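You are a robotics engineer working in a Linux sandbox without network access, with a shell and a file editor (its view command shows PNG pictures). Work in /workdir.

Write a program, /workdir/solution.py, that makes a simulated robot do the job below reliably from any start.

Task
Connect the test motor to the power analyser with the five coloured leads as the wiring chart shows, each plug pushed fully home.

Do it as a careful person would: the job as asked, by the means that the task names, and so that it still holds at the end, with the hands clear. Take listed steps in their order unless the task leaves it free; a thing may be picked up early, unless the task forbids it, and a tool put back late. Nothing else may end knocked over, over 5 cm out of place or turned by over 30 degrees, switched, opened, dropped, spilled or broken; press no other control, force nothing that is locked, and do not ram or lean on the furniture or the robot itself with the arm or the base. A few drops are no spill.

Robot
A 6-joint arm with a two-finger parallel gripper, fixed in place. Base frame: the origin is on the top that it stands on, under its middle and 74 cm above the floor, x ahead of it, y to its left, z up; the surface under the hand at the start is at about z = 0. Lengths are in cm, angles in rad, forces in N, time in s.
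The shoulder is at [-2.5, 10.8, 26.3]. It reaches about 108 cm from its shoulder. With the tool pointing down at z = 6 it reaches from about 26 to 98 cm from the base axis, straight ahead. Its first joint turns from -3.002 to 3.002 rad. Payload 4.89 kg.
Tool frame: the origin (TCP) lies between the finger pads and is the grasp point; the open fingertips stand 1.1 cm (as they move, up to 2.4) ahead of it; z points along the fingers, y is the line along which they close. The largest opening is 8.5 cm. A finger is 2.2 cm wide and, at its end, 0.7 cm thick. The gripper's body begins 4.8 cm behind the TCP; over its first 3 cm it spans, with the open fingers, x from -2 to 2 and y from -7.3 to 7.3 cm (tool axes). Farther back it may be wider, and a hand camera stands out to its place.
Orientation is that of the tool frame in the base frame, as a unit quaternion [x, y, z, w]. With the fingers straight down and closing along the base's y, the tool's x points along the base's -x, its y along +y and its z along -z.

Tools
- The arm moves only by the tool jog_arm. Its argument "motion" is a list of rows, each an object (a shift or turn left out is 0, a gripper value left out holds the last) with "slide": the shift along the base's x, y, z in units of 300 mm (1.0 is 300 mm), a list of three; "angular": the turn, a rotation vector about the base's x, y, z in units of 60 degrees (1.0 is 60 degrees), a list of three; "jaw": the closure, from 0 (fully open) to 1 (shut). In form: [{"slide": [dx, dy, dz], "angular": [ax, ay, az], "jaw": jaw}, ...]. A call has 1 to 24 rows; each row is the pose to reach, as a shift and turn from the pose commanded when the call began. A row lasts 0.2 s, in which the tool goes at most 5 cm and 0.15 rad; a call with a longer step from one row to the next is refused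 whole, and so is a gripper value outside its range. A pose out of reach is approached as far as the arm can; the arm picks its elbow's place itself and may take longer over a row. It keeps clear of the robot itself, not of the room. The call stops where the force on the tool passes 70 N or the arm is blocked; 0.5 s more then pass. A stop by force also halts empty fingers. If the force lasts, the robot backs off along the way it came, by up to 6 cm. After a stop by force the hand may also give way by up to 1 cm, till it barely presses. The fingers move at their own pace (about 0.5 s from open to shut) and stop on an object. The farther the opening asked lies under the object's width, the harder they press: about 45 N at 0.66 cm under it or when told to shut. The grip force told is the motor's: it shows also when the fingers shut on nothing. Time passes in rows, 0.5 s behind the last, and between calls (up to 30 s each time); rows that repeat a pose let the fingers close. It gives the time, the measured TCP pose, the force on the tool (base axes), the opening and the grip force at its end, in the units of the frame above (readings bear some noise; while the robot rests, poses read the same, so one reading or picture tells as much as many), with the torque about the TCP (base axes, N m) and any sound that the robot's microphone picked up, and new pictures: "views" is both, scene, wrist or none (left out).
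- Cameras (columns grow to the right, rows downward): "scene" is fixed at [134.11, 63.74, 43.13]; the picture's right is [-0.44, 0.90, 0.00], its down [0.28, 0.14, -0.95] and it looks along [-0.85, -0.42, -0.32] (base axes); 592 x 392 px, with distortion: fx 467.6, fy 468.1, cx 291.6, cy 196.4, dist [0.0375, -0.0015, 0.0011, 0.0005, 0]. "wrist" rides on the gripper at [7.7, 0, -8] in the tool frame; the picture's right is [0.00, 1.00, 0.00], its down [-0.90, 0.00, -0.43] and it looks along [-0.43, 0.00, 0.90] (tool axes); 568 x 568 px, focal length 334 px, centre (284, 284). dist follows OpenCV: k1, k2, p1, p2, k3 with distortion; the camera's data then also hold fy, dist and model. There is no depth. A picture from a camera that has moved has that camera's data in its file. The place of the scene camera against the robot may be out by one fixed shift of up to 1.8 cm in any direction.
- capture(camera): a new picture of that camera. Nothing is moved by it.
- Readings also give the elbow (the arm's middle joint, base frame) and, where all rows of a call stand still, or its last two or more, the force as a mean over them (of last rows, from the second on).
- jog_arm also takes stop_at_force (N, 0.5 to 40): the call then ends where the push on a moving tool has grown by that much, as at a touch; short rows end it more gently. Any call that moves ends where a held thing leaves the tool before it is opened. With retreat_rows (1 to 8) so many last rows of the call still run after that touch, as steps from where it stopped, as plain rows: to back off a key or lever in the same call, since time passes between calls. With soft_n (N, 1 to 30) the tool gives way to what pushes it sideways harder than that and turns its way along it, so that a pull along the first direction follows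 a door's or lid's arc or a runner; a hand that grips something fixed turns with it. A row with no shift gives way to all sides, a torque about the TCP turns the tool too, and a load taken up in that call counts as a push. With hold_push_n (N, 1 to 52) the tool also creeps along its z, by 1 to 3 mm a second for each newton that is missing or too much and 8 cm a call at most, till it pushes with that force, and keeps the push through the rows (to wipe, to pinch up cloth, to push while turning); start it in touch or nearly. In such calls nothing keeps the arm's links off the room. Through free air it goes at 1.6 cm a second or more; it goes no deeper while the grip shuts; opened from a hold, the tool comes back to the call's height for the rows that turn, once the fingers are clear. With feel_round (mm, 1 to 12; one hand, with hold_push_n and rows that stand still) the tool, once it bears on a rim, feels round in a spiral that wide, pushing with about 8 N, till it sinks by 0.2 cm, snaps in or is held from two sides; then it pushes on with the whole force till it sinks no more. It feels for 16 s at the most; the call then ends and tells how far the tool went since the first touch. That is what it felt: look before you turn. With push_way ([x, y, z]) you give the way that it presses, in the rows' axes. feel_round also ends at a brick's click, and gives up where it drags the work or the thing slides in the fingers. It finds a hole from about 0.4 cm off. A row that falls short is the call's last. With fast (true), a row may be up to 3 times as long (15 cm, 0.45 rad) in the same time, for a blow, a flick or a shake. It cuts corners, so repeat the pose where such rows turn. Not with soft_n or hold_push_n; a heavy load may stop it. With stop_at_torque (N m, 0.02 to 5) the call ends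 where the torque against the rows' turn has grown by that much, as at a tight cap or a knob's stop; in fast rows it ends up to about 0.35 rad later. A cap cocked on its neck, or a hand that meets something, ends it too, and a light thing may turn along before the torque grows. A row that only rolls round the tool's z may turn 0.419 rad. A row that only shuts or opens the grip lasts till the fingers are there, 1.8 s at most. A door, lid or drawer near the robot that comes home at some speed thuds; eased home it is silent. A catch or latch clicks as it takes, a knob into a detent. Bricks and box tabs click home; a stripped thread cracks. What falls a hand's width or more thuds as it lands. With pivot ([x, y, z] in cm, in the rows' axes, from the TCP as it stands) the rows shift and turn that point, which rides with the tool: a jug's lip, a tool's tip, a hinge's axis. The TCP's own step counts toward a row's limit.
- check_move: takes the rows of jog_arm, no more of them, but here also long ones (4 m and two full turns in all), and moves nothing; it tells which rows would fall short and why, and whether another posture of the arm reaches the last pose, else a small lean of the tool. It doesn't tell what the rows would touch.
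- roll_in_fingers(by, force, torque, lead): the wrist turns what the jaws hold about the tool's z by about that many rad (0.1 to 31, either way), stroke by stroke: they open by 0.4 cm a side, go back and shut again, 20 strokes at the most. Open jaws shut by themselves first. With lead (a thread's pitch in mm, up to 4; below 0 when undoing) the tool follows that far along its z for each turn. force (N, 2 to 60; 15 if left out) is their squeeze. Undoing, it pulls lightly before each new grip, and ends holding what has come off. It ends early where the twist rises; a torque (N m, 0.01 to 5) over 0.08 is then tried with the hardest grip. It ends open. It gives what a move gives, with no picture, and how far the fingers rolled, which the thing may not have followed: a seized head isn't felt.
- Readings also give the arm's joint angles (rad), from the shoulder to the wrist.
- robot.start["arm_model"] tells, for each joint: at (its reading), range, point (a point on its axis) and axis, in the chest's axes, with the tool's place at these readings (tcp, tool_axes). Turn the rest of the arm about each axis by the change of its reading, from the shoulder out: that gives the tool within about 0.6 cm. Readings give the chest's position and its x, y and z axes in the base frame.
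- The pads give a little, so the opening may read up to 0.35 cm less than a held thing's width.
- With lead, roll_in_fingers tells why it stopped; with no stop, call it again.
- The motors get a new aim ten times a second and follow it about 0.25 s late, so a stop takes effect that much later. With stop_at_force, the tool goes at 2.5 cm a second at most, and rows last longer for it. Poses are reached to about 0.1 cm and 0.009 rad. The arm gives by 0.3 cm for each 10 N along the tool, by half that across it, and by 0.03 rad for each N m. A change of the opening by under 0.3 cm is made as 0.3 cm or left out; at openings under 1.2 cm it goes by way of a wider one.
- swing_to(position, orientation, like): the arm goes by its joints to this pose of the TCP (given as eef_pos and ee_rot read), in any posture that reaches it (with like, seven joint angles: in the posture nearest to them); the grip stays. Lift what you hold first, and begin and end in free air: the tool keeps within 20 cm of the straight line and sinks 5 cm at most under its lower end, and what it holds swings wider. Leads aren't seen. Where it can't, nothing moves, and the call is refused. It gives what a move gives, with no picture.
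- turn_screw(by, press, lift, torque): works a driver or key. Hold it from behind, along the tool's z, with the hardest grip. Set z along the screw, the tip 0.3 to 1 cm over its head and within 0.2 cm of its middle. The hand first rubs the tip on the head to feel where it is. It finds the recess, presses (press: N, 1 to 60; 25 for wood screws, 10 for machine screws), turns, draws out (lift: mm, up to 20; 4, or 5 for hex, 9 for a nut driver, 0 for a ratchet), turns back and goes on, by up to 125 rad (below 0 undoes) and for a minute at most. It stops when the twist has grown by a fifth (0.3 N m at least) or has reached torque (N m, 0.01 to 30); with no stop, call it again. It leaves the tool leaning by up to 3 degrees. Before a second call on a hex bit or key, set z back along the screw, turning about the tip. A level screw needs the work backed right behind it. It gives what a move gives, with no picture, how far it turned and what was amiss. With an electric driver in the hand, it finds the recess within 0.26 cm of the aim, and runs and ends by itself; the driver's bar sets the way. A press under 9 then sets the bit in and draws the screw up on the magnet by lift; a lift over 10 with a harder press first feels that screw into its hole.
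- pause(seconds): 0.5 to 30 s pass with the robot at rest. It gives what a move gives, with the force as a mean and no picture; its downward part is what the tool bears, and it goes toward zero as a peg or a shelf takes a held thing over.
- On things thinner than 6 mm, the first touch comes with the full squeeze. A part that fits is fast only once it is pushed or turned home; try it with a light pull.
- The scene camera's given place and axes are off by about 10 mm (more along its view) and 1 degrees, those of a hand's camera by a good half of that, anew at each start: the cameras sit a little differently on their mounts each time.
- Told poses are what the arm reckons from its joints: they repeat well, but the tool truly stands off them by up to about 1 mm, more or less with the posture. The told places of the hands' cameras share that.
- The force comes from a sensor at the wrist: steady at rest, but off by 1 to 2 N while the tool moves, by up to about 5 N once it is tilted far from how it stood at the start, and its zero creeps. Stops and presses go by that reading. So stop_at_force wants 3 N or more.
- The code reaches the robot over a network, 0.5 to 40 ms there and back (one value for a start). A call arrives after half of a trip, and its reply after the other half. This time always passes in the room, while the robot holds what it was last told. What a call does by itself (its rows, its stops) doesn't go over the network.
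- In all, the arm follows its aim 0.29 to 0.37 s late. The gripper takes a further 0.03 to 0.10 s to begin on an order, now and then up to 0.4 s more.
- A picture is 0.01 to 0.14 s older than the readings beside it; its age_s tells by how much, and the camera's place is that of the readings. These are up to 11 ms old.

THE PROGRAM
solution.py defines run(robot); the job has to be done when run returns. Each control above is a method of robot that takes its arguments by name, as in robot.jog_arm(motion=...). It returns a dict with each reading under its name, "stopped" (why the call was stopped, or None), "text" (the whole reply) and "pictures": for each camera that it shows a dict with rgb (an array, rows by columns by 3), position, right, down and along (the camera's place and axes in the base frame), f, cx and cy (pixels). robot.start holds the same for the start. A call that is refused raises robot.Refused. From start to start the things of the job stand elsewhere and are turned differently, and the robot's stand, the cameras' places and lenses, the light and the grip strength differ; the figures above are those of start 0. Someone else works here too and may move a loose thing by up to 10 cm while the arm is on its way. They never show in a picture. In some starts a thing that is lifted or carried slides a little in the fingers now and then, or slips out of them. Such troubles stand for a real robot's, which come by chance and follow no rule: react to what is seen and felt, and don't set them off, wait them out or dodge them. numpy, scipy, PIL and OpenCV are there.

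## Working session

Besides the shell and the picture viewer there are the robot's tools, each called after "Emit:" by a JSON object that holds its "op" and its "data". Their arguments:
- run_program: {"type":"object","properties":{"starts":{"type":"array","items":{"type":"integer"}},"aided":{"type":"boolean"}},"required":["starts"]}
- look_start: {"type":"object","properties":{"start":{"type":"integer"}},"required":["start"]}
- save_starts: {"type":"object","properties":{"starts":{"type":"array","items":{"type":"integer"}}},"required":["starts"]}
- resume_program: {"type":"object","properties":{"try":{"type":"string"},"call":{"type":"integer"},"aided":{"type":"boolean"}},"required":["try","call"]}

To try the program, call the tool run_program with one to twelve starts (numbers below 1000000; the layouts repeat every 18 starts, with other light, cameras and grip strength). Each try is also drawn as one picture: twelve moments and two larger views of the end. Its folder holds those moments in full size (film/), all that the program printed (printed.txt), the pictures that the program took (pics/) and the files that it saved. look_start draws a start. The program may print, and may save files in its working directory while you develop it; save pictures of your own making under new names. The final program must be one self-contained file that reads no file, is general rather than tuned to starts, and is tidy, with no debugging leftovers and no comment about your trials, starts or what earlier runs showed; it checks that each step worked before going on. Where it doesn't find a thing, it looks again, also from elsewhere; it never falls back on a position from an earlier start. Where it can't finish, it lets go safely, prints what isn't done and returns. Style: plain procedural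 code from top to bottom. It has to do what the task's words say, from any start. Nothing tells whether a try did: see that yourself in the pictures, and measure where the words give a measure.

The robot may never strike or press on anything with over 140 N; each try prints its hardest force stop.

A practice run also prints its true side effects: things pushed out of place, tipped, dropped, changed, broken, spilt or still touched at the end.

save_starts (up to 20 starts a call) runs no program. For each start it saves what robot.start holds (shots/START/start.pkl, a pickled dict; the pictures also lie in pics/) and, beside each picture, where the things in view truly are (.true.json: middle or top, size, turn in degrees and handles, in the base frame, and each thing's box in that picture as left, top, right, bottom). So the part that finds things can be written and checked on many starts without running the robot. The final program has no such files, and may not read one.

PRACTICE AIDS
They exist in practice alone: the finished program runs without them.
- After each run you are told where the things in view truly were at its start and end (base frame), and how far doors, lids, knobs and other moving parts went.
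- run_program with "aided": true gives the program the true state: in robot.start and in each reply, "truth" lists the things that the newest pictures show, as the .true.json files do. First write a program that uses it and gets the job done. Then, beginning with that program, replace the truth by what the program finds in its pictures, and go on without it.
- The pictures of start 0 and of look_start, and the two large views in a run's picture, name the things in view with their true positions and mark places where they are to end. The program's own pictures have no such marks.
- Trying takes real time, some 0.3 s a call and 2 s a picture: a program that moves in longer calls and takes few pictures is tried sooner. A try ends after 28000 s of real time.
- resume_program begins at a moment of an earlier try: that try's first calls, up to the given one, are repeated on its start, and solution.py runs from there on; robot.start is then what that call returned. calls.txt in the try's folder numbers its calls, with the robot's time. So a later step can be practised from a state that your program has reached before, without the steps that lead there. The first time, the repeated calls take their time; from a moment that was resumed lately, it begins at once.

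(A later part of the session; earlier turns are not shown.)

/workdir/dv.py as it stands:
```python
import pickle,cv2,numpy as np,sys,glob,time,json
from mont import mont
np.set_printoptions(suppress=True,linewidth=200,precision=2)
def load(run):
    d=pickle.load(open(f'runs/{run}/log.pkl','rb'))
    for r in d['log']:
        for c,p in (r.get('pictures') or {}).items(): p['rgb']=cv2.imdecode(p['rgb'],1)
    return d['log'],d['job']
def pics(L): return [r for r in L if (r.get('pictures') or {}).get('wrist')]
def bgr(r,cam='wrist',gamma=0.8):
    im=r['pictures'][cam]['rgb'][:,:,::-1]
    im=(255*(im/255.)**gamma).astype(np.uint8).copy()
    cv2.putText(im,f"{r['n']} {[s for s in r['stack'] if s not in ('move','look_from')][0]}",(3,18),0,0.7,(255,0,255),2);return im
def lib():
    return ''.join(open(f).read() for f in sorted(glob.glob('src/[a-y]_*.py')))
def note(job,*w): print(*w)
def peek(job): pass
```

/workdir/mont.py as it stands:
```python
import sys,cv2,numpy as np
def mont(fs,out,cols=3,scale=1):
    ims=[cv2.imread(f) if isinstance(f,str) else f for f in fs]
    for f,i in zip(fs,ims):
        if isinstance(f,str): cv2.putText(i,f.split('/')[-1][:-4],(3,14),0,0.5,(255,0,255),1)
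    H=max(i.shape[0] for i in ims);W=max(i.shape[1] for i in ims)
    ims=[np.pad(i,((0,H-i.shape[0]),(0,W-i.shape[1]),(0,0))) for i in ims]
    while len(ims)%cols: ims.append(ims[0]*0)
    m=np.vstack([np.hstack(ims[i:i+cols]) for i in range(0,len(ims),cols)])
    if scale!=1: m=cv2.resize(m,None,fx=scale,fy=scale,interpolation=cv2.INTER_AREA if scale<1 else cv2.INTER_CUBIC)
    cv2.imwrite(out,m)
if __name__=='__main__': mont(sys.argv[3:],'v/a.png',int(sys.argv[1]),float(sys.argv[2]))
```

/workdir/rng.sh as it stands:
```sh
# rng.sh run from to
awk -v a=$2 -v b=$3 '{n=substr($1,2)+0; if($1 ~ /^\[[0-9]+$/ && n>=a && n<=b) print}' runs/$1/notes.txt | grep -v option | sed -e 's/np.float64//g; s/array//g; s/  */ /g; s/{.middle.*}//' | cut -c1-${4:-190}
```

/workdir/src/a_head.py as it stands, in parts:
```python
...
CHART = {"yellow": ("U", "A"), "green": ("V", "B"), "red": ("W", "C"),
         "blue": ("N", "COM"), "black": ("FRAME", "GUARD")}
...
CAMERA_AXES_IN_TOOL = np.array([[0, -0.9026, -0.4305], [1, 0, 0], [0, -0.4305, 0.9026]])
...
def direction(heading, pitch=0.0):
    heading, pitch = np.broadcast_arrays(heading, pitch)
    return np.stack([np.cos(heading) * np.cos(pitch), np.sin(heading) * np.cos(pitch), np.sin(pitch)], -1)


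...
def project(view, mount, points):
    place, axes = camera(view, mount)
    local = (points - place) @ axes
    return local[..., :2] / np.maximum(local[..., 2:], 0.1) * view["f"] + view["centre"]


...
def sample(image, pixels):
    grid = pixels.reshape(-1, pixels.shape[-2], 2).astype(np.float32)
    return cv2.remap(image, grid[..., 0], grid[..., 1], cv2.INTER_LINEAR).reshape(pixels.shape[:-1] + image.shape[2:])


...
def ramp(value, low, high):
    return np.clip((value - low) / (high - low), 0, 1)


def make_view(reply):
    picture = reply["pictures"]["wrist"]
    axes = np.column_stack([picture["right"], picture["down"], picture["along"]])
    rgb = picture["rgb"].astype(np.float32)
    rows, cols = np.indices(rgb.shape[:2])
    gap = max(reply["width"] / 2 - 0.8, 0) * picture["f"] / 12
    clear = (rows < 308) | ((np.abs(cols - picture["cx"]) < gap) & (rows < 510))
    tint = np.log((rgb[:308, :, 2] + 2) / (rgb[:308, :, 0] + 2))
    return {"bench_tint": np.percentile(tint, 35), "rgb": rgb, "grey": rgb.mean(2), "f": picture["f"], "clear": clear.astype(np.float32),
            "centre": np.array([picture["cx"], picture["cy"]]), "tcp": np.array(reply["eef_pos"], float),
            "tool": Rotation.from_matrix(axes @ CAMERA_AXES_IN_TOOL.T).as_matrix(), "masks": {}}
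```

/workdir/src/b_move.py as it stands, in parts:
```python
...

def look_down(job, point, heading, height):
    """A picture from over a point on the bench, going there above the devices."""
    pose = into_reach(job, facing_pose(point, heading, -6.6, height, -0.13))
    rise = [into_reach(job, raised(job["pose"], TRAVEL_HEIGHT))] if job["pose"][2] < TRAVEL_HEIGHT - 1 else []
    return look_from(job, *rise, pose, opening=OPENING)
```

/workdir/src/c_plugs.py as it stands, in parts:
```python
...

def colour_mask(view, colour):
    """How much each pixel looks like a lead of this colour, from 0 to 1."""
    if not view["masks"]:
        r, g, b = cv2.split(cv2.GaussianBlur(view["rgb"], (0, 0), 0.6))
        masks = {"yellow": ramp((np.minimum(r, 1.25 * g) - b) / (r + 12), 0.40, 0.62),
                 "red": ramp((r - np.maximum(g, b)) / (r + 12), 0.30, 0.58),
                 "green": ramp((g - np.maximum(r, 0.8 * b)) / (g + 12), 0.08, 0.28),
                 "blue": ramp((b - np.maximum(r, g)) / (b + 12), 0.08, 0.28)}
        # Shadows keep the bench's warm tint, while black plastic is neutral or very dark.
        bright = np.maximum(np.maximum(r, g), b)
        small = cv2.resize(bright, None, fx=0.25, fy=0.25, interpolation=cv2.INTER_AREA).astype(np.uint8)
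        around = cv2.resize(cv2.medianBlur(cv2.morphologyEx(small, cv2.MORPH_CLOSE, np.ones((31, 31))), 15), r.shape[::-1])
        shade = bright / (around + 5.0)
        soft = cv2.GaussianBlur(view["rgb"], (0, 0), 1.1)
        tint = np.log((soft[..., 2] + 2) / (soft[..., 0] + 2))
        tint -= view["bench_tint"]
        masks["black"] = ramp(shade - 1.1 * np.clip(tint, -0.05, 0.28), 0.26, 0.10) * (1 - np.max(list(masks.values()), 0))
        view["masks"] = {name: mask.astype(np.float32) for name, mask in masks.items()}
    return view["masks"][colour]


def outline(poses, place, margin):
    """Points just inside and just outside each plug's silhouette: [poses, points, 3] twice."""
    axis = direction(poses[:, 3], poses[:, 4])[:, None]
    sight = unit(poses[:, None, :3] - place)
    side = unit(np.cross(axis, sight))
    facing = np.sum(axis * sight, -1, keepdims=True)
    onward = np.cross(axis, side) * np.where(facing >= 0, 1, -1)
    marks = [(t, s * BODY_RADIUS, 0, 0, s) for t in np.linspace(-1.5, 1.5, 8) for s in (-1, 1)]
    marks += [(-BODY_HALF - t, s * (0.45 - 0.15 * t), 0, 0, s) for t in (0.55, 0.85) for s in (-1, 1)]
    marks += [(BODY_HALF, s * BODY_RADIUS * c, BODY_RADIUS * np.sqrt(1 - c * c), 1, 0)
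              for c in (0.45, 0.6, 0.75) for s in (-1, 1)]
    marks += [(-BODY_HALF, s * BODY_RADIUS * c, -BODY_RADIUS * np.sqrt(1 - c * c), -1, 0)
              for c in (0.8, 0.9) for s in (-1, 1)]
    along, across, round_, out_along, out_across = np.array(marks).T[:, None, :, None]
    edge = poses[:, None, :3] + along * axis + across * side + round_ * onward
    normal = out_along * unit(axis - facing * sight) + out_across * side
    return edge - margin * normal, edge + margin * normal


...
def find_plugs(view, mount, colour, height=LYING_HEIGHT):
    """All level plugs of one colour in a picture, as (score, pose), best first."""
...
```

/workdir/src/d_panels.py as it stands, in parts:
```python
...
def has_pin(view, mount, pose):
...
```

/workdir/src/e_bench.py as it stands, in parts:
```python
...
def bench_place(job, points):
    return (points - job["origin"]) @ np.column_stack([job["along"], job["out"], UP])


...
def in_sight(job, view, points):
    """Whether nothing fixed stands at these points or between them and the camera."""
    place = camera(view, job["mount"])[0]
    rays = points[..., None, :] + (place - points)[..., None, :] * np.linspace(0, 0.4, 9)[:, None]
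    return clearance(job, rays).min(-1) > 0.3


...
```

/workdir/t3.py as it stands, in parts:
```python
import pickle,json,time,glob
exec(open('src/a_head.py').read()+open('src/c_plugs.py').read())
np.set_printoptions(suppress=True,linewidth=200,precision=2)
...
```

View /workdir/v/a.png

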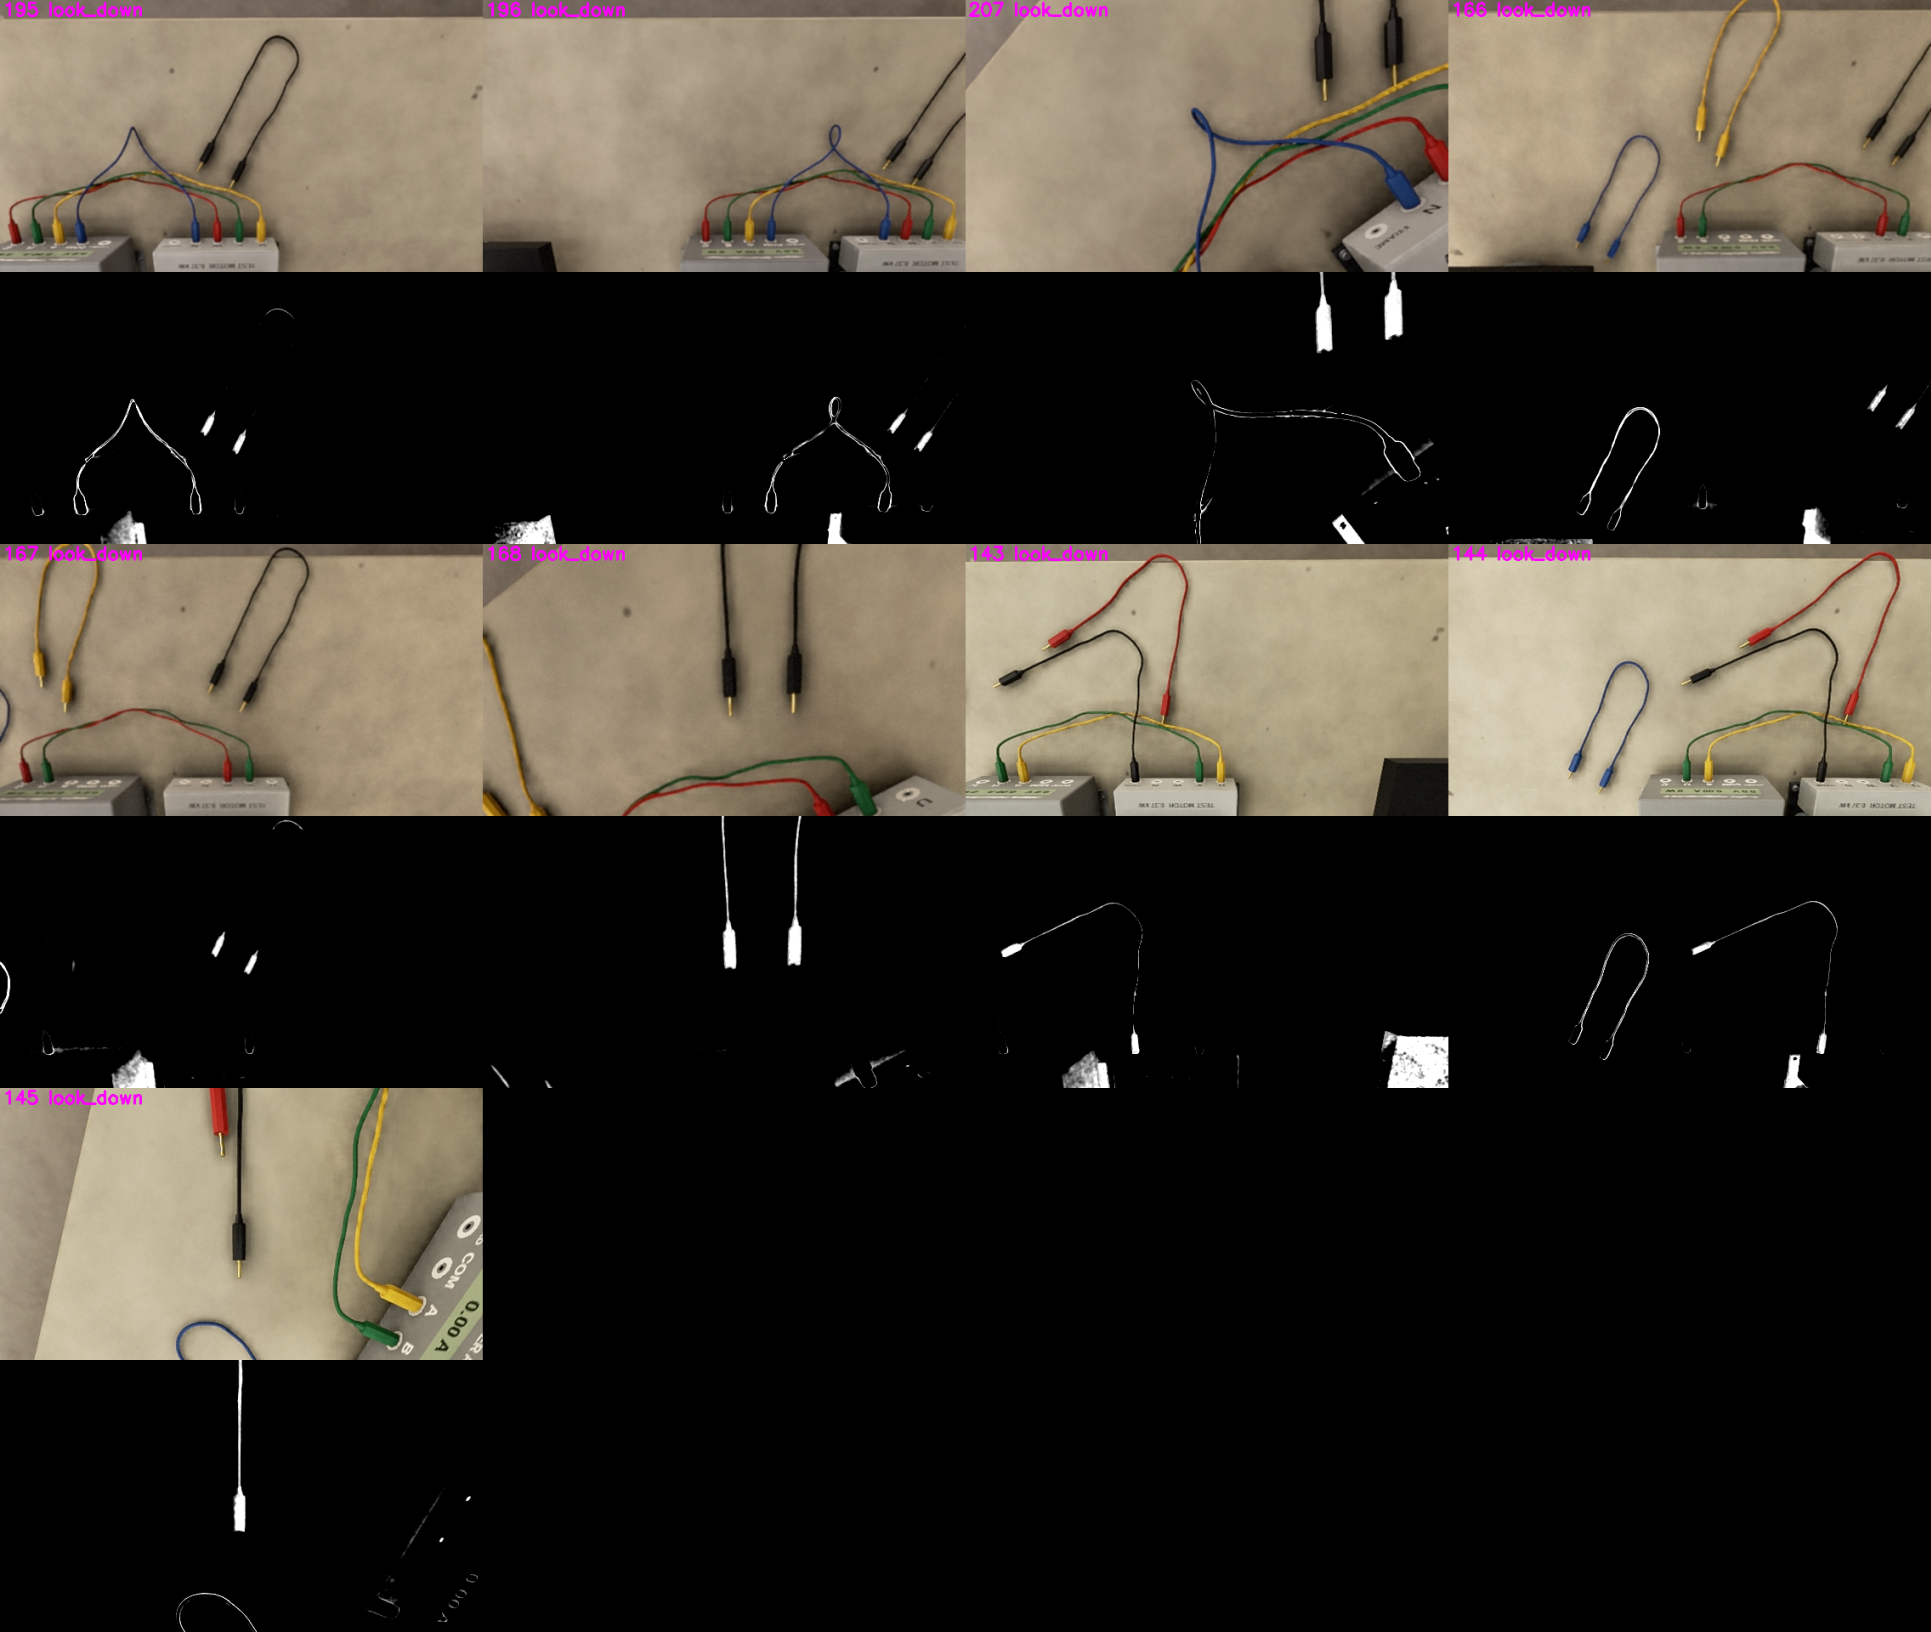

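```bash
cd /workdir && sh rng.sh 008_start9 220 246; python3 - <<'E'
from dv import *
exec(lib())
ims=[]
L,J=load('008_start9')
for r in L:
    if 223<r['n']<=249 and r.get('pictures'):
        for c in r['pictures']: ims.append(bgr(r,c)[:450,:568])
print(len(ims));mont(ims[:12],'v/a.png',4,0.85)
def things(r):
    t=r.get('truth') or []
    return t['things'] if isinstance(t,dict) else t
for s in (0,5,7,9,15,17):
    L,J=load(f'008_start{s}')
    r=[r for r in pics(L) if r['n']==14][0];r2=[r for r in pics(L) if r['n']==13][0]
    for rr in (r2,r):
      v=make_view(rr)
      for name in ('black plug','green plug'):
        x=[x for x in things(rr) if x['name']==name]
        if not x: continue
        x=x[0];h=np.radians(x['yaw']+90);c=np.array(x['centre'])
        if abs(c[0]-v['tcp'][0])>20: continue
        for back in (0,5):
            pts=c-back*direction(h)+np.arange(-2,2.01,0.2)[:,None]*direction(h+np.pi/2)
            g=sample(v['rgb'],project(v,J['mount'],pts)).max(-1)
            print(s,name[:5],back,(100*g/g[[0,-1]].mean()).astype(int))
E
```

```text
[220 t601] close blue [ 49.96 -32.93 0.65 1.82 0. ] [[ 50.11 -32.84 0.65 1.89 0. ]] | [ 48.3 -26.5 19. ] [-0. 0. -0.] 2.36 
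[220 t601] plan (np.float32(0.0), ([ 50.4 , -33.73, 2.7 , 1.89, 0.3 ])) 0.0 | [ 48.3 -26.5 19. ] [-0. 0. -0.] 2.36 
[223 t607] down [-0. 0.01 0.05 0. -0. ] | [ 50.4 -33.7 2.8] [-1. 0. -0.] 2.36 
[224 t608] shut | [ 50.4 -33.7 2.7] [-0. 0. 0.] 1.28 
[224 t608] spot [ 83. -29.1 0. ] 3.6 | [ 50.4 -33.7 2.7] [-0. 0. 0.] 1.28 
[225 t629] top | [ 52.8 -36.7 53. ] [ 0. 0. -2.] 1.28 
[227 t633] over | [ 85.6 -29.1 53. ] [-0. 0. -2.] 1.28 
[230 t640] arrived True | [ 51.1 -24.8 10.5] [ 0. 0. -1.] 1.28 
[232 t642] pin blue N ((382.8432718698124), (387.8432718698124), (281.5430765997202)) [[281.8, 383.6], [282.0, 392.6]]  | [ 51.1 -22.8 6.7] [ 0. -1. -0.] 1.28 
[232 t642] aim [-0.02 -0.02 -0. ] 0.083 0 | [ 51.1 -22.8 6.7] [ 0. -1. -0.] 1.28 
[234 t645] in 0.58 | [ 51. -20.9 6.6] [ 1. -8. -3.] 1.28 
[235 t647] pin blue N ((383.34327186981244), (387.84327186981244), (281.0430765997202)) [[281.8, 383.6], [282.0, 392.6]]  | [ 51. -22.7 6.6] [-0. 0. -1.] 1.28 
[235 t647] aim [ 0.32 -0.05 -0.51] 0.117 0 | [ 51. -22.7 6.6] [-0. 0. -1.] 1.28 
[237 t649] in -0.29 | [ 51. -21.3 6.4] [-0. 1. 2.] 1.28 stopped in row 5: the force on the tool changed by
[238 t651] pin blue N ((383.3432718698125), (387.8432718698125), (281.5430765997203)) [[281.8, 383.6], [282.0, 392.6]]  | [ 51. -22.9 6.2] [-0. 0. -1.] 1.28 
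[238 t651] aim [ 0.07 -0.03 -0.23] 0.115 0.25 | [ 51. -22.9 6.2] [-0. 0. -1.] 1.28 
[240 t654] in -0.08 | [ 51. -21.4 6.5] [-1. -0. -1.] 1.28 stopped in row 6: the force on the tool changed by
[241 t655] pin blue N ((383.8432718698125), (389.3432718698125), (281.5430765997203)) [[281.8, 383.6], [282.0, 392.6]]  | [ 51. -23. 6.6] [-0. 0. -1.] 1.28 
[241 t655] aim [-0.03 -0.03 -0.11] 0.087 -0.25 | [ 51. -23. 6.6] [-0. 0. -1.] 1.28 
[243 t658] in -0.03 | [ 51.1 -21.5 6.3] [ 0. -2. -1.] 1.28 stopped in row 7: the force on the tool changed by
[244 t659] pin blue N ((383.3432718698125), (387.8432718698125), (281.5430765997202)) [[281.8, 383.6], [282.0, 392.6]]  | [ 51. -23. 6.2] [-1. 0. -0.] 1.28 
[245 t662] set down [ 44. -33. 3.1 1.6 0.3] | [ 49.2 -25.3 6.9] [ 0. 3. -1.] 1.28 stopped in row 2: the force on the tool changed by
10
0 black 0 [116 112 109 102  96  95  96  41   5  10  10  11   1   5  35  41  55  59  67  78  83]
0 black 5 [108 109 109 105 106 106  97  92  92  95  10   8  83  67  66  68  72  76  84  88  91]
0 green 0 [103 103 100  94  85  77  64  66  70  76  58  56  56  20  49  53  58  64  76  92  96]
0 green 5 [ 96  97  97  95  97  98  92  86  81  71  37  28  62  64  64  73  84  93  97 100 103]
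5 black 0 [108 103  98  92  86  78  66  30   9  11  12   8   5  23  43  51  57  67  76  84  91]
5 black 5 [104 103 101 100  98  93  89  84  78  43  26  59  64  62  66  72  77  83  89  93  95]
5 green 0 [ 95  93  96  93  88  87  73  56  57  60  57  56  45  38  55  70  75  79  86  97 104]
5 green 5 [ 99 101 101 100  99  95  90  86  77  54  37  51  67  72  77  83  88  92  95  98 100]
7 black 0 [114 108 105 100  95  90  86  66  23   9  10  11   6  11  38  45  50  59  70  77  85]
7 black 5 [100 100  99  97  93  88  83  80  76  60  28  46  66  67  70  73  78  85  91  95  99]
7 green 0 [ 99  93  85  76  67  58  47  44  51  55  55  55  53  53  60  68  75  84  90  94 100]
7 green 5 [ 95  94  91  87  83  80  78  77  74  56  43  49  57  64  72  79  85  91  95 101 104]
9 black 0 [102 100  95  90  84  76  72  60  17  10  14  14   9   7  46  56  62  70  80  90  97]
9 black 5 [ 97  99  99 100 100  96  92  88  84  81  31  16  59  67  73  80  88  93  97 100 102]
9 green 0 [108 108 106  99  88  81  76  61  67  72  63  61  55  32  33  48  51  58  72  86  91]
9 green 5 [103 101  98  97  94  92  88  79  72  62  40  30  64  67  70  75  85  91  94  96  96]
15 black 0 [102 102  99  94  87  86  82  36   6  10  10   7   1  18  46  48  56  67  78  89  97]
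15 black 5 [109 108 107 106 105 103  96  94  96  62  17  42  61  67  75  83  92  98  97  94  90]
15 green 0 [101  98  97  94  87  80  79  73  72  70  68  58  23  30  42  50  61  77  85  91  98]
15 green 5 [100  98 101  99  97  94  87  84  80  61  32  40  52  52  55  69  80  86  91  94  99]
17 black 0 [104 104 102  95  88  85  82  49  11  10  12  11   5  26  54  55  59  71  82  90  95]
17 black 5 [107 106 105 101  97  93  88  83  82  56  13  45  58  62  70  78  84  89  90  92  92]
17 green 0 [103  97  91  83  75  69  56  52  69  73  67  62  57  42  48  62  69  77  83  90  96]
17 green 5 [104 102 100  98  95  89  84  81  77  61  39  47  64  68  69  75  82  86  90  93  95]
```

View /workdir/v/a.png

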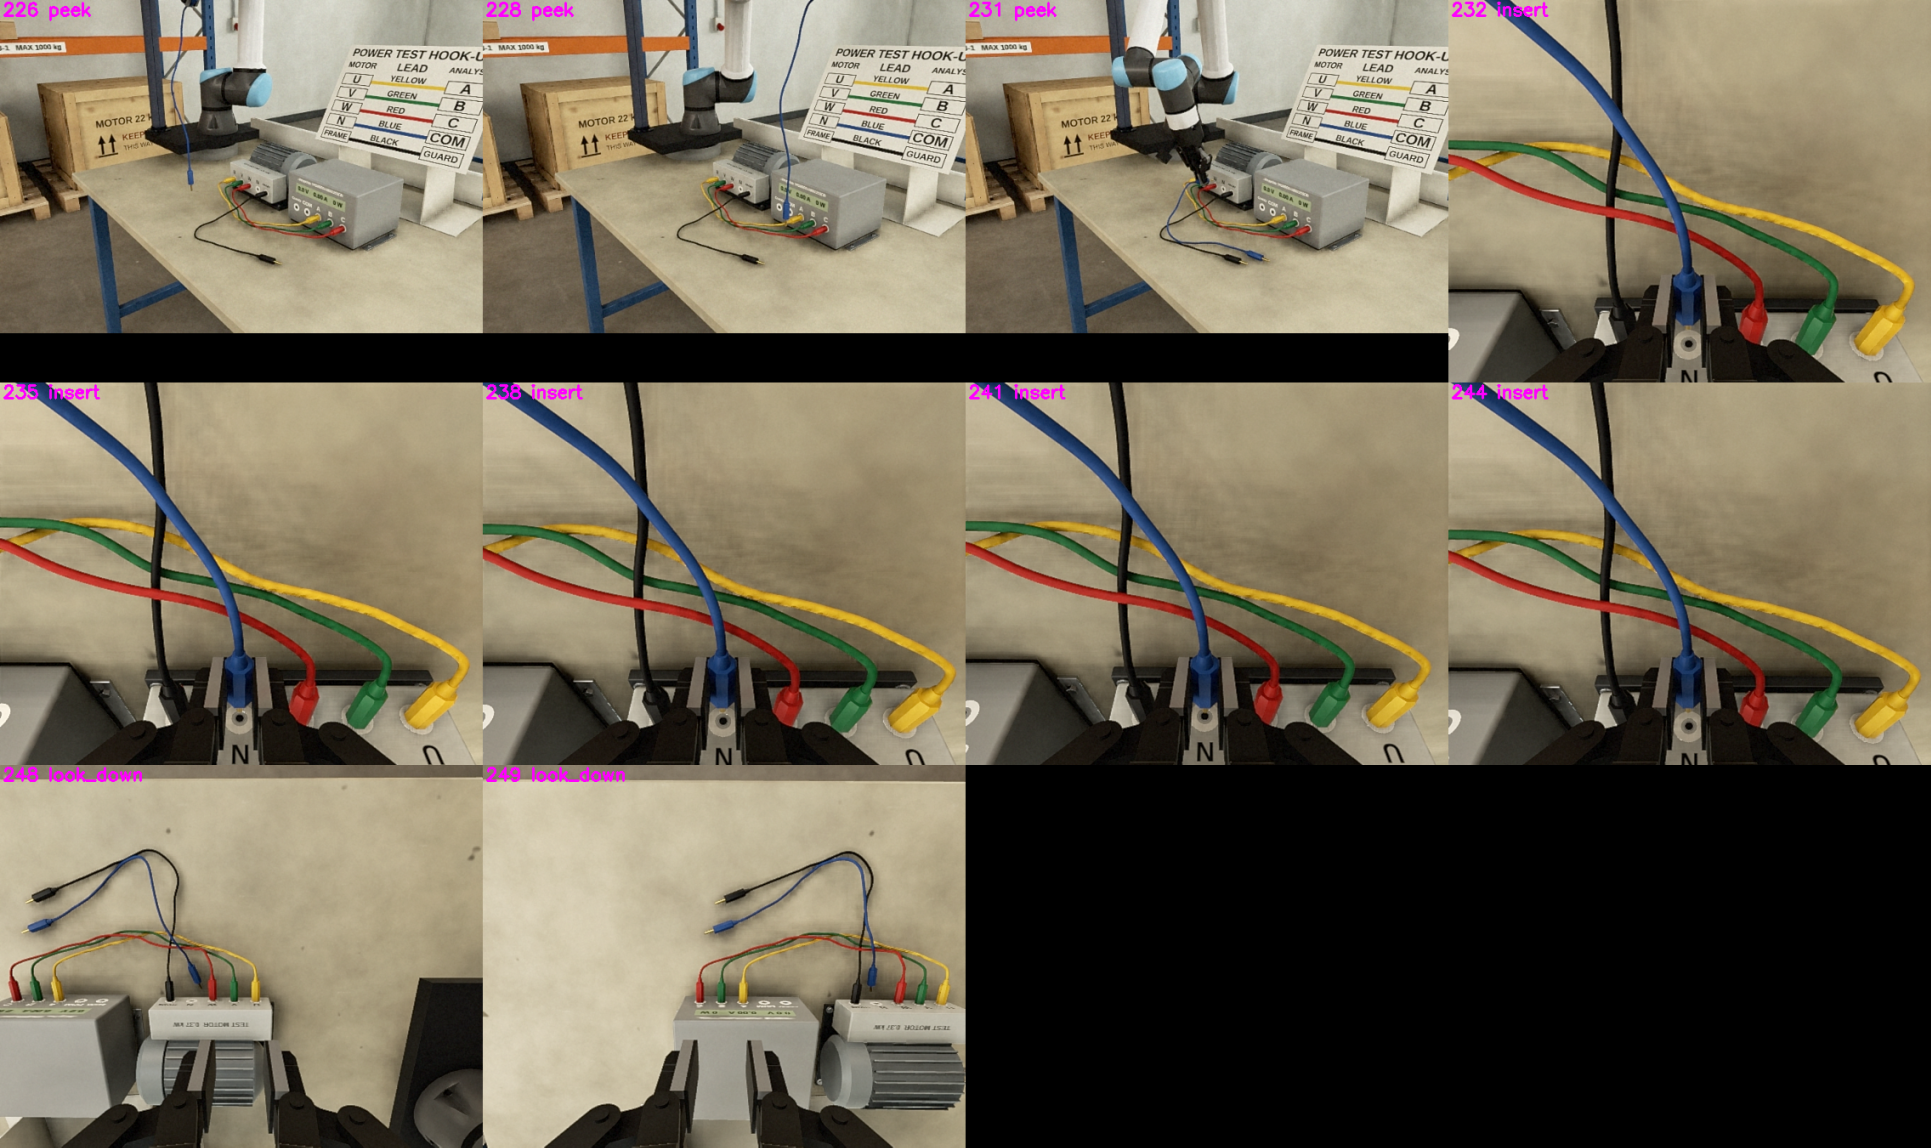

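```bash
cd /workdir && cat >> dv.py <<'E'
def things(r):
    t=r.get('truth') or []
    return t['things'] if isinstance(t,dict) else t
E
cat > ev_plugs.py <<'E'
from dv import *
exec(lib())
import collections
from multiprocessing import Pool
cv2.setNumThreads(1)
def one(run):
    L,J=load(run);job=dict(J,seated=set());out=[]
    P=[r for r in pics(L) if 'look_down' in r['stack'] and things(r)]
    for r in P[::STEP]:
        v=make_view(r)
        for colour in COLS:
            T=[np.array(x['centre']) for x in things(r) if x['name']==colour+' plug' and x['centre'][2]<1.6]
            F=[(s,p) for s,p in find_plugs(v,job['mount'],colour) if in_sight(job,v,p[:3]) and abs(bench_place(job,p[:3])[0])<55 and -20<bench_place(job,p[:3])[1]<40]
            kind='close' if r['eef_pos'][2]<30 else 'far'
            used=set()
            for t in T:
                px=project(v,job['mount'],t)
                m=[(s,p,i) for i,(s,p) in enumerate(F) if np.linalg.norm((p[:3]-0.45*direction(p[3])-t)[:2])<0.7]
                used|={i for i,(s,p) in enumerate(F) if np.linalg.norm((p[:3]-t)[:2])<2}
                mg=3.5*v['f']/(r['eef_pos'][2]+8)
                if mg<px[0]<568-mg and mg<px[1]<308-mg:
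                    out.append((run,r['n'],colour,kind,'T',m[0][0] if m else 0,np.linalg.norm((m[0][1][:3]-0.45*direction(m[0][1][3])-t)[:2]) if m else 9,has_pin(v,job['mount'],m[0][1]) if m else False))
            for i,(s,p) in enumerate(F):
                if i not in used: out.append((run,r['n'],colour,kind,'F',s,bench_place(job,p[:3])[:2].round(0).tolist(),has_pin(v,job['mount'],p)))
    return out
STEP=int(sys.argv[1]);COLS=sys.argv[2].split(',') if sys.argv[2]!='all' else list(CHART)
runs=[d.split('/')[1] for p in sys.argv[3:] for d in sorted(glob.glob('runs/'+p))]
R=sum(Pool(2).map(one,runs),[])
for c in COLS:
    for k in ('far','close'):
        T=[x for x in R if x[2:5]==(c,k,'T')];F=[x for x in R if x[2:5]==(c,k,'F')]
        if not T: continue
        print(c,k,len(T),'score',np.percentile([x[5] for x in T],[0,2,10,50]),'err',np.percentile([x[6] for x in T],[50,90]),'pin',round(np.mean([x[7] for x in T]),2),
          '\n   low',[(x[0][2:].replace('_start','/'),x[1],round(float(x[5]),2)) for x in sorted(T,key=lambda x:x[5])[:5] if x[5]<0.66],
          '\n   false',len([x for x in F if x[5]>0.6]),[(x[0][2:].replace('_start','/'),x[1],round(float(x[5]),2),x[6],int(x[7])) for x in sorted(F,key=lambda x:-x[5])[:4] if x[5]>0.55])
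E
time python3 ev_plugs.py 2 all '008*'
```

```text
yellow far 70 score [0. 0. 0. 0.] err [9. 9.] pin 0.0 
   low [('8/0', 13, 0.0), ('8/0', 13, 0.0), ('8/0', 36, 0.0), ('8/0', 36, 0.0), ('8/0', 52, 0.0)] 
   false 175 [('8/0', 204, 0.99, [23.0, 1.0], 0), ('8/15', 194, 0.98, [24.0, 1.0], 1), ('8/5', 308, 0.98, [23.0, 1.0], 0), ('8/5', 236, 0.98, [23.0, 1.0], 1)]
yellow close 25 score [0. 0. 0. 0.] err [9. 9.] pin 0.0 
   low [('8/0', 15, 0.0), ('8/0', 15, 0.0), ('8/0', 54, 0.0), ('8/0', 54, 0.0), ('8/15', 94, 0.0)] 
   false 2 [('8/17', 95, 0.63, [18.0, 2.0], 1), ('8/15', 246, 0.6, [-13.0, 1.0], 0), ('8/5', 316, 0.58, [21.0, 1.0], 0), ('8/5', 134, 0.58, [-11.0, 1.0], 0)]
green far 45 score [0. 0. 0. 0.] err [9. 9.] pin 0.0 
   low [('8/0', 36, 0.0), ('8/0', 36, 0.0), ('8/0', 52, 0.0), ('8/0', 52, 0.0), ('8/0', 75, 0.0)] 
   false 178 [('8/15', 228, 1.0, [20.0, 1.0], 0), ('8/0', 204, 1.0, [20.0, 1.0], 0), ('8/17', 238, 1.0, [20.0, 1.0], 0), ('8/17', 198, 1.0, [20.0, 1.0], 0)]
green close 12 score [0. 0. 0. 0.] err [9. 9.] pin 0.0 
   low [('8/0', 93, 0.0), ('8/0', 93, 0.0), ('8/15', 54, 0.0), ('8/15', 54, 0.0), ('8/17', 95, 0.0)] 
   false 9 [('8/5', 316, 0.74, [17.0, 1.0], 0), ('8/7', 299, 0.73, [17.0, 1.0], 0), ('8/5', 134, 0.69, [-15.0, 1.0], 0), ('8/0', 222, 0.69, [-17.0, 1.0], 1)]
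red far 40 score [0. 0. 0. 0.] err [9. 9.] pin 0.0 
   low [('8/0', 13, 0.0), ('8/0', 13, 0.0), ('8/0', 36, 0.0), ('8/15', 13, 0.0), ('8/15', 13, 0.0)] 
   false 196 [('8/0', 36, 0.99, [-24.0, 1.0], 0), ('8/17', 186, 0.99, [16.0, 1.0], 0), ('8/15', 194, 0.99, [16.0, 1.0], 0), ('8/17', 214, 0.99, [16.0, 1.0], 0)]
red close 15 score [0. 0. 0. 0.] err [9. 9.] pin 0.0 
   low [('8/0', 15, 0.0), ('8/0', 15, 0.0), ('8/15', 15, 0.0), ('8/15', 15, 0.0), ('8/17', 15, 0.0)] 
   false 11 [('8/5', 94, 0.79, [10.0, 0.0], 0), ('8/9', 305, 0.7, [-13.0, 1.0], 1), ('8/15', 94, 0.7, [-22.0, 1.0], 0), ('8/15', 246, 0.67, [-21.0, 1.0], 0)]
blue far 52 score [0. 0. 0. 0.] err [9. 9.] pin 0.0 
   low [('8/0', 13, 0.0), ('8/0', 13, 0.0), ('8/0', 204, 0.0), ('8/15', 13, 0.0), ('8/15', 13, 0.0)] 
   false 53 [('8/9', 307, 1.0, [-12.0, 1.0], 0), ('8/15', 248, 1.0, [-12.0, 1.0], 0), ('8/5', 254, 1.0, [12.0, 1.0], 0), ('8/5', 226, 0.99, [12.0, 1.0], 0)]
blue close 18 score [0. 0. 0. 0.] err [9. 9.] pin 0.0 
   low [('8/0', 54, 0.0), ('8/0', 172, 0.0), ('8/0', 172, 0.0), ('8/0', 206, 0.0), ('8/15', 172, 0.0)] 
   false 4 [('8/9', 305, 0.76, [-9.0, 1.0], 1), ('8/5', 316, 0.71, [9.0, 1.0], 0), ('8/15', 246, 0.61, [-9.0, 1.0], 0), ('8/0', 222, 0.6, [-9.0, 1.0], 0)]
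black far 168 score [0. 0. 0. 0.] err [9. 9.] pin 0.0 
   low [('8/0', 13, 0.0), ('8/0', 13, 0.0), ('8/0', 36, 0.0), ('8/0', 36, 0.0), ('8/0', 52, 0.0)] 
   false 98 [('8/0', 204, 0.99, [8.0, 0.0], 0), ('8/0', 170, 0.98, [5.0, 1.0], 0), ('8/0', 183, 0.97, [5.0, 1.0], 0), ('8/15', 207, 0.97, [-8.0, 1.0], 0)]
black close 47 score [0. 0. 0. 0.] err [9. 9.] pin 0.0 
   low [('8/0', 15, 0.0), ('8/0', 15, 0.0), ('8/0', 54, 0.0), ('8/0', 93, 0.0), ('8/0', 93, 0.0)] 
   false 7 [('8/7', 299, 0.95, [-9.0, 1.0], 0), ('8/9', 305, 0.84, [-5.0, 1.0], 0), ('8/15', 246, 0.82, [9.0, 1.0], 0), ('8/0', 222, 0.79, [9.0, 1.0], 0)]
real	0m59.993s
user	1m40.783s
sys	0m0.984s
```

```bash
cd /workdir && sed -i 's/-0.45\*direction/+0.5*direction/g' ev_plugs.py && python3 - <<'E'
s=open('ev_plugs.py').read()
s=s.replace("        v=make_view(r)\n","        v=make_view(r)\n        job['seated']|={l for l,(p,h) in job['sockets'].items() for x in things(r) if 'plug' in x['name'] and np.linalg.norm(x['centre']-p)<1.8}\n")
s=s.replace("for r in P[::STEP]:","for k,r in enumerate(P):").replace("        for colour in COLS:","        for colour in COLS if k%STEP==0 else []:")
open('ev_plugs.py','w').write(s)
s=open('src/c_plugs.py').read()
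a=s.index("        # Shadows keep");b=s.index('        view["masks"] = {name')
s=s[:a]+'''        # Black plastic is far darker than any shadow; a thin, blurred cable is known by its sharp dip.
        bright = cv2.GaussianBlur(view["rgb"], (0, 0), 0.45).max(2)
        per_cm = view["f"] / (view["tcp"][2] + 8)
        wide, narrow = (bright / (closed(bright, width * per_cm) + 3) for width in (3.2, 0.9))
        dark = np.maximum(ramp(wide, 0.46, 0.2), ramp(narrow, 0.8, 0.55) * ramp(wide, 0.68, 0.48))
        coloured = cv2.dilate(cv2.blur(np.max(list(masks.values()), 0) * ramp(bright, 10, 25), (3, 3)), np.ones((3, 3)))
        masks["black"] = dark * ramp(coloured, 0.45, 0.15)
'''+s[b:]
s=s.replace('''def colour_mask(''','''def closed(image, width):
    """The image with all dark marks narrower than this filled in."""
    size = int(width) | 1
    return cv2.morphologyEx(cv2.GaussianBlur(image, (0, 0), 1.0), cv2.MORPH_CLOSE, np.ones((size, size)))


def colour_mask(''')
open('src/c_plugs.py','w').write(s)
s=open('src/a_head.py').read()
s=s.replace('''    tint = np.log((rgb[:308, :, 2] + 2) / (rgb[:308, :, 0] + 2))
''','').replace('"bench_tint": np.percentile(tint, 35), ','')
open('src/a_head.py','w').write(s)
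E
python3 ev_plugs.py 2 all '008*'; cat > vm.py <<'E'
from dv import *
exec(lib())
ims=[]
cols={'yellow':(0,255,255),'red':(0,0,255),'green':(0,255,0),'blue':(255,80,0),'black':(255,255,255)}
for a in sys.argv[1:]:
    run,ns=a.split(':');L,J=load(run)
    for r in pics(L):
        if str(r['n']) in ns.split(','):
            v=make_view(r);m=sum(colour_mask(v,c)[...,None]*np.array(k) for c,k in cols.items())
            ims.append(np.vstack([bgr(r)[:320],np.clip(m[:320],0,255).astype(np.uint8)]))
mont(ims,'v/a.png',min(len(ims),3),1)
E
python3 vm.py 008_start5:195,207 008_start7:167 008_start9:144,145 008_start17:94
```

```text
yellow far 70 score [0.7  0.78 0.79 0.9 ] err [0.1 0.2] pin 1.0 
   low [] 
   false 12 [('8/9', 149, 0.97, [-23.0, 1.0], 0), ('8/9', 155, 0.96, [-23.0, 1.0], 1), ('8/9', 299, 0.96, [-23.0, 1.0], 0), ('8/9', 307, 0.95, [-23.0, 1.0], 1)]
yellow close 25 score [0.74 0.74 0.81 0.9 ] err [0.07 0.19] pin 1.0 
   low [] 
   false 0 []
green far 45 score [0.83 0.84 0.87 0.96] err [0.08 0.16] pin 1.0 
   low [] 
   false 6 [('8/9', 147, 0.98, [19.0, 1.0], 0), ('8/9', 180, 0.98, [20.0, 1.0], 0), ('8/9', 143, 0.97, [20.0, 1.0], 0), ('8/9', 153, 0.97, [20.0, 1.0], 0)]
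green close 12 score [0.93 0.93 0.93 0.97] err [0.08 0.14] pin 1.0 
   low [] 
   false 0 []
red far 40 score [0.89 0.92 0.93 0.97] err [0.07 0.12] pin 0.95 
   low [] 
   false 11 [('8/9', 303, 0.97, [23.0, 1.0], 0), ('8/9', 297, 0.97, [23.0, 1.0], 0), ('8/9', 215, 0.96, [23.0, 1.0], 0), ('8/9', 219, 0.96, [23.0, 1.0], 0)]
red close 15 score [0.94 0.94 0.95 0.97] err [0.09 0.15] pin 1.0 
   low [] 
   false 0 []
blue far 52 score [0.77 0.78 0.81 0.9 ] err [0.11 0.2 ] pin 1.0 
   low [] 
   false 0 []
blue close 18 score [0.89 0.9  0.93 0.97] err [0.06 0.12] pin 1.0 
   low [] 
   false 0 []
black far 168 score [0.   0.18 0.78 0.9 ] err [0.12 0.28] pin 0.94 
   low [('8/15', 115, 0.0), ('8/15', 131, 0.0), ('8/9', 104, 0.0), ('8/9', 122, 0.0), ('8/15', 92, 0.53)] 
   false 0 [('8/0', 13, 0.57, [3.0, -3.0], 0), ('8/7', 301, 0.57, [-5.0, 21.0], 0), ('8/7', 293, 0.57, [-6.0, 21.0], 1), ('8/0', 204, 0.57, [3.0, -3.0], 0)]
black close 47 score [0.   0.53 0.63 0.84] err [0.11 0.51] pin 0.89 
   low [('8/15', 133, 0.0), ('8/0', 93, 0.58), ('8/5', 316, 0.59), ('8/15', 94, 0.61), ('8/15', 133, 0.62)] 
   false 0 [('8/9', 182, 0.57, [-3.0, -3.0], 0)]
```

View /workdir/v/a.png

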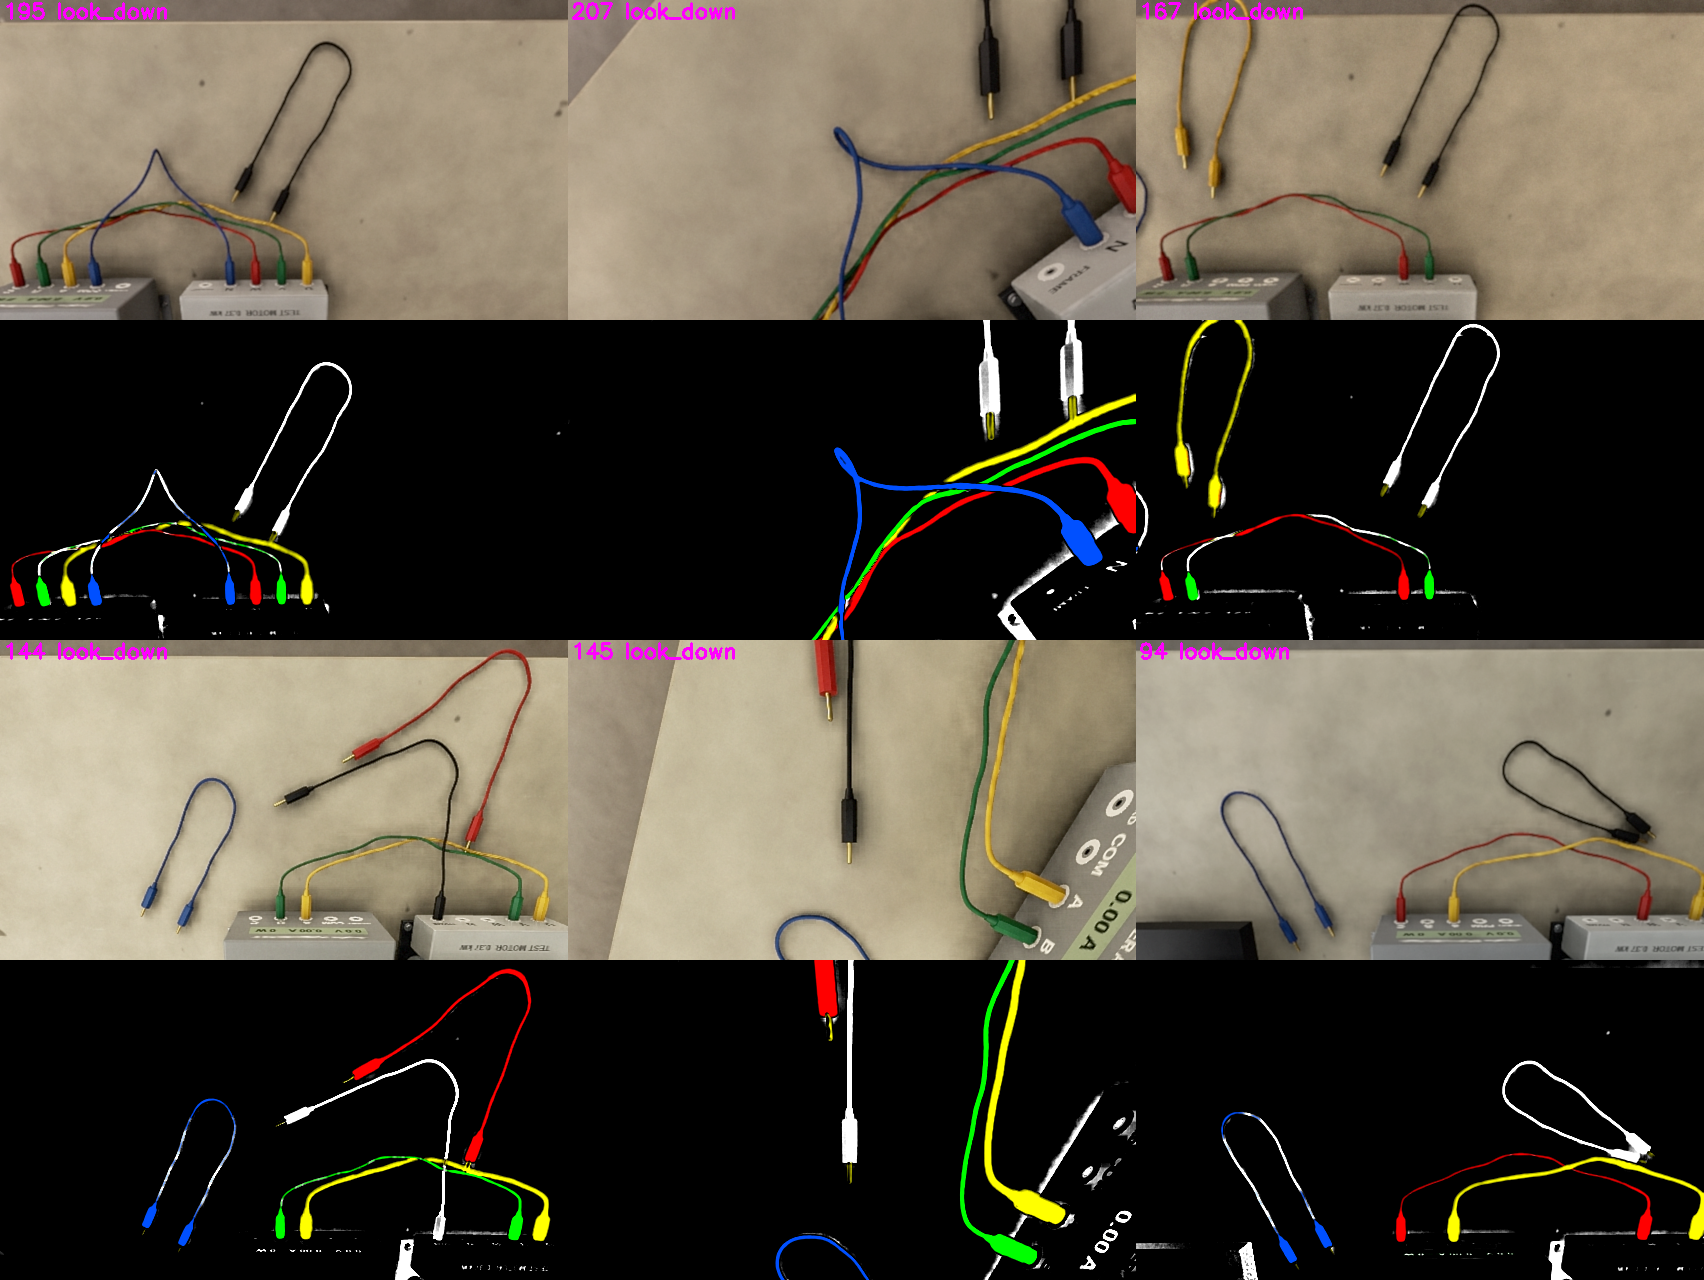

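```bash
cd /workdir && python3 - <<'E'
s=open('src/c_plugs.py').read()
a=s.index("def colour_mask(");b=s.index('def outline(')
s=s[:a]+'''def colour_mask(view, colour):
    """How much each pixel looks like a lead of this colour, from 0 to 1."""
    if not view["masks"]:
        balanced = view["rgb"] / view["bench"]
        r, g, b = cv2.split(cv2.GaussianBlur(balanced, (0, 0), 0.6))
        masks = {"yellow": ramp((np.minimum(r, 1.25 * g) - b) / (r + 0.12), 0.32, 0.58),
                 "red": ramp((r - np.maximum(g, b)) / (r + 0.12), 0.22, 0.50),
                 "green": ramp((g - np.maximum(r, 0.75 * b)) / (g + 0.12), 0.10, 0.32),
                 "blue": ramp((b - np.maximum(r, g)) / (b + 0.12), 0.18, 0.40)}
        # Black plastic is darker and cooler than a shadow; a thin, blurred cable is known by its sharp dip.
        bright = cv2.GaussianBlur(balanced, (0, 0), 0.45).mean(2)
        soft = cv2.GaussianBlur(balanced, (0, 0), 1.1)
        per_cm = view["f"] / (view["tcp"][2] + 8)
        around, close_by = (closed(bright, width * per_cm) + 0.02 for width in (4.0, 0.8))
        tint = np.clip(np.log((soft[..., 2] + 0.02) / (soft[..., 0] + 0.02)), -0.1, 0.2)
        dark = ramp(bright / around - 0.8 * tint, 0.40, 0.22)
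        dip = ramp(bright / close_by, 0.8, 0.55) * ramp(bright / around, 0.68, 0.48)
        masks["black"] = np.maximum(dark, dip) * ramp(np.ptp(soft, axis=2) / around, 0.17, 0.10)
        view["masks"] = {name: mask.astype(np.float32) for name, mask in masks.items()}
    return view["masks"][colour]


'''+s[b:]
open('src/c_plugs.py','w').write(s)
s=open('src/a_head.py').read()
a=s.index('    return {"rgb": rgb');
s=s[:a]+'''    # The bench is the warmest large surface in sight.
    pixels = cv2.blur(rgb, (9, 9))[:308:6, ::6].reshape(-1, 3) + 1
    order = np.argsort(pixels[:, 2] / pixels[:, 0])
    bench = np.median(pixels[order[len(order) // 8:len(order) // 2]], 0)
    return {"rgb": rgb, "grey": rgb.mean(2), "bench": bench, "clear": clear.astype(np.float32), "masks": {},
            "f": picture["f"], "centre": np.array([picture["cx"], picture["cy"]]), "tcp": np.array(reply["eef_pos"], float),
            "tool": Rotation.from_matrix(axes @ CAMERA_AXES_IN_TOOL.T).as_matrix()}
'''
open('src/a_head.py','w').write(s)
E
python3 ev_plugs.py 2 all '008*' | grep -v "false.*8/9"; python3 vm.py 008_start5:195,207 008_start7:167 008_start9:144,145 008_start17:94
```

```text
yellow far 70 score [0.84 0.85 0.9  0.93] err [0.15 0.28] pin 1.0 
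   low [] 
yellow close 25 score [0.76 0.77 0.86 0.93] err [0.11 0.21] pin 1.0 
   low [] 
   false 0 []
green far 45 score [0.88 0.89 0.91 0.96] err [0.08 0.17] pin 1.0 
   low [] 
green close 12 score [0.95 0.95 0.96 0.97] err [0.08 0.12] pin 1.0 
   low [] 
   false 0 []
red far 40 score [0.91 0.92 0.94 0.97] err [0.07 0.13] pin 0.92 
   low [] 
red close 15 score [0.96 0.96 0.96 0.97] err [0.08 0.15] pin 1.0 
   low [] 
   false 0 []
blue far 52 score [0.84 0.84 0.87 0.91] err [0.09 0.16] pin 1.0 
   low [] 
   false 0 []
blue close 18 score [0.93 0.93 0.94 0.96] err [0.06 0.13] pin 1.0 
   low [] 
   false 0 []
black far 168 score [0.   0.68 0.82 0.89] err [0.1  0.25] pin 0.96 
   low [('8/9', 104, 0.0), ('8/9', 122, 0.0), ('8/15', 131, 0.51)] 
   false 1 [('8/0', 36, 0.6, [16.0, 28.0], 0), ('8/0', 13, 0.57, [3.0, -3.0], 0), ('8/15', 131, 0.56, [-2.0, -4.0], 0), ('8/17', 198, 0.56, [3.0, -3.0], 0)]
black close 47 score [0.54 0.62 0.72 0.86] err [0.1  0.18] pin 0.98 
   low [('8/15', 133, 0.54), ('8/5', 316, 0.62), ('8/5', 94, 0.66)] 
```

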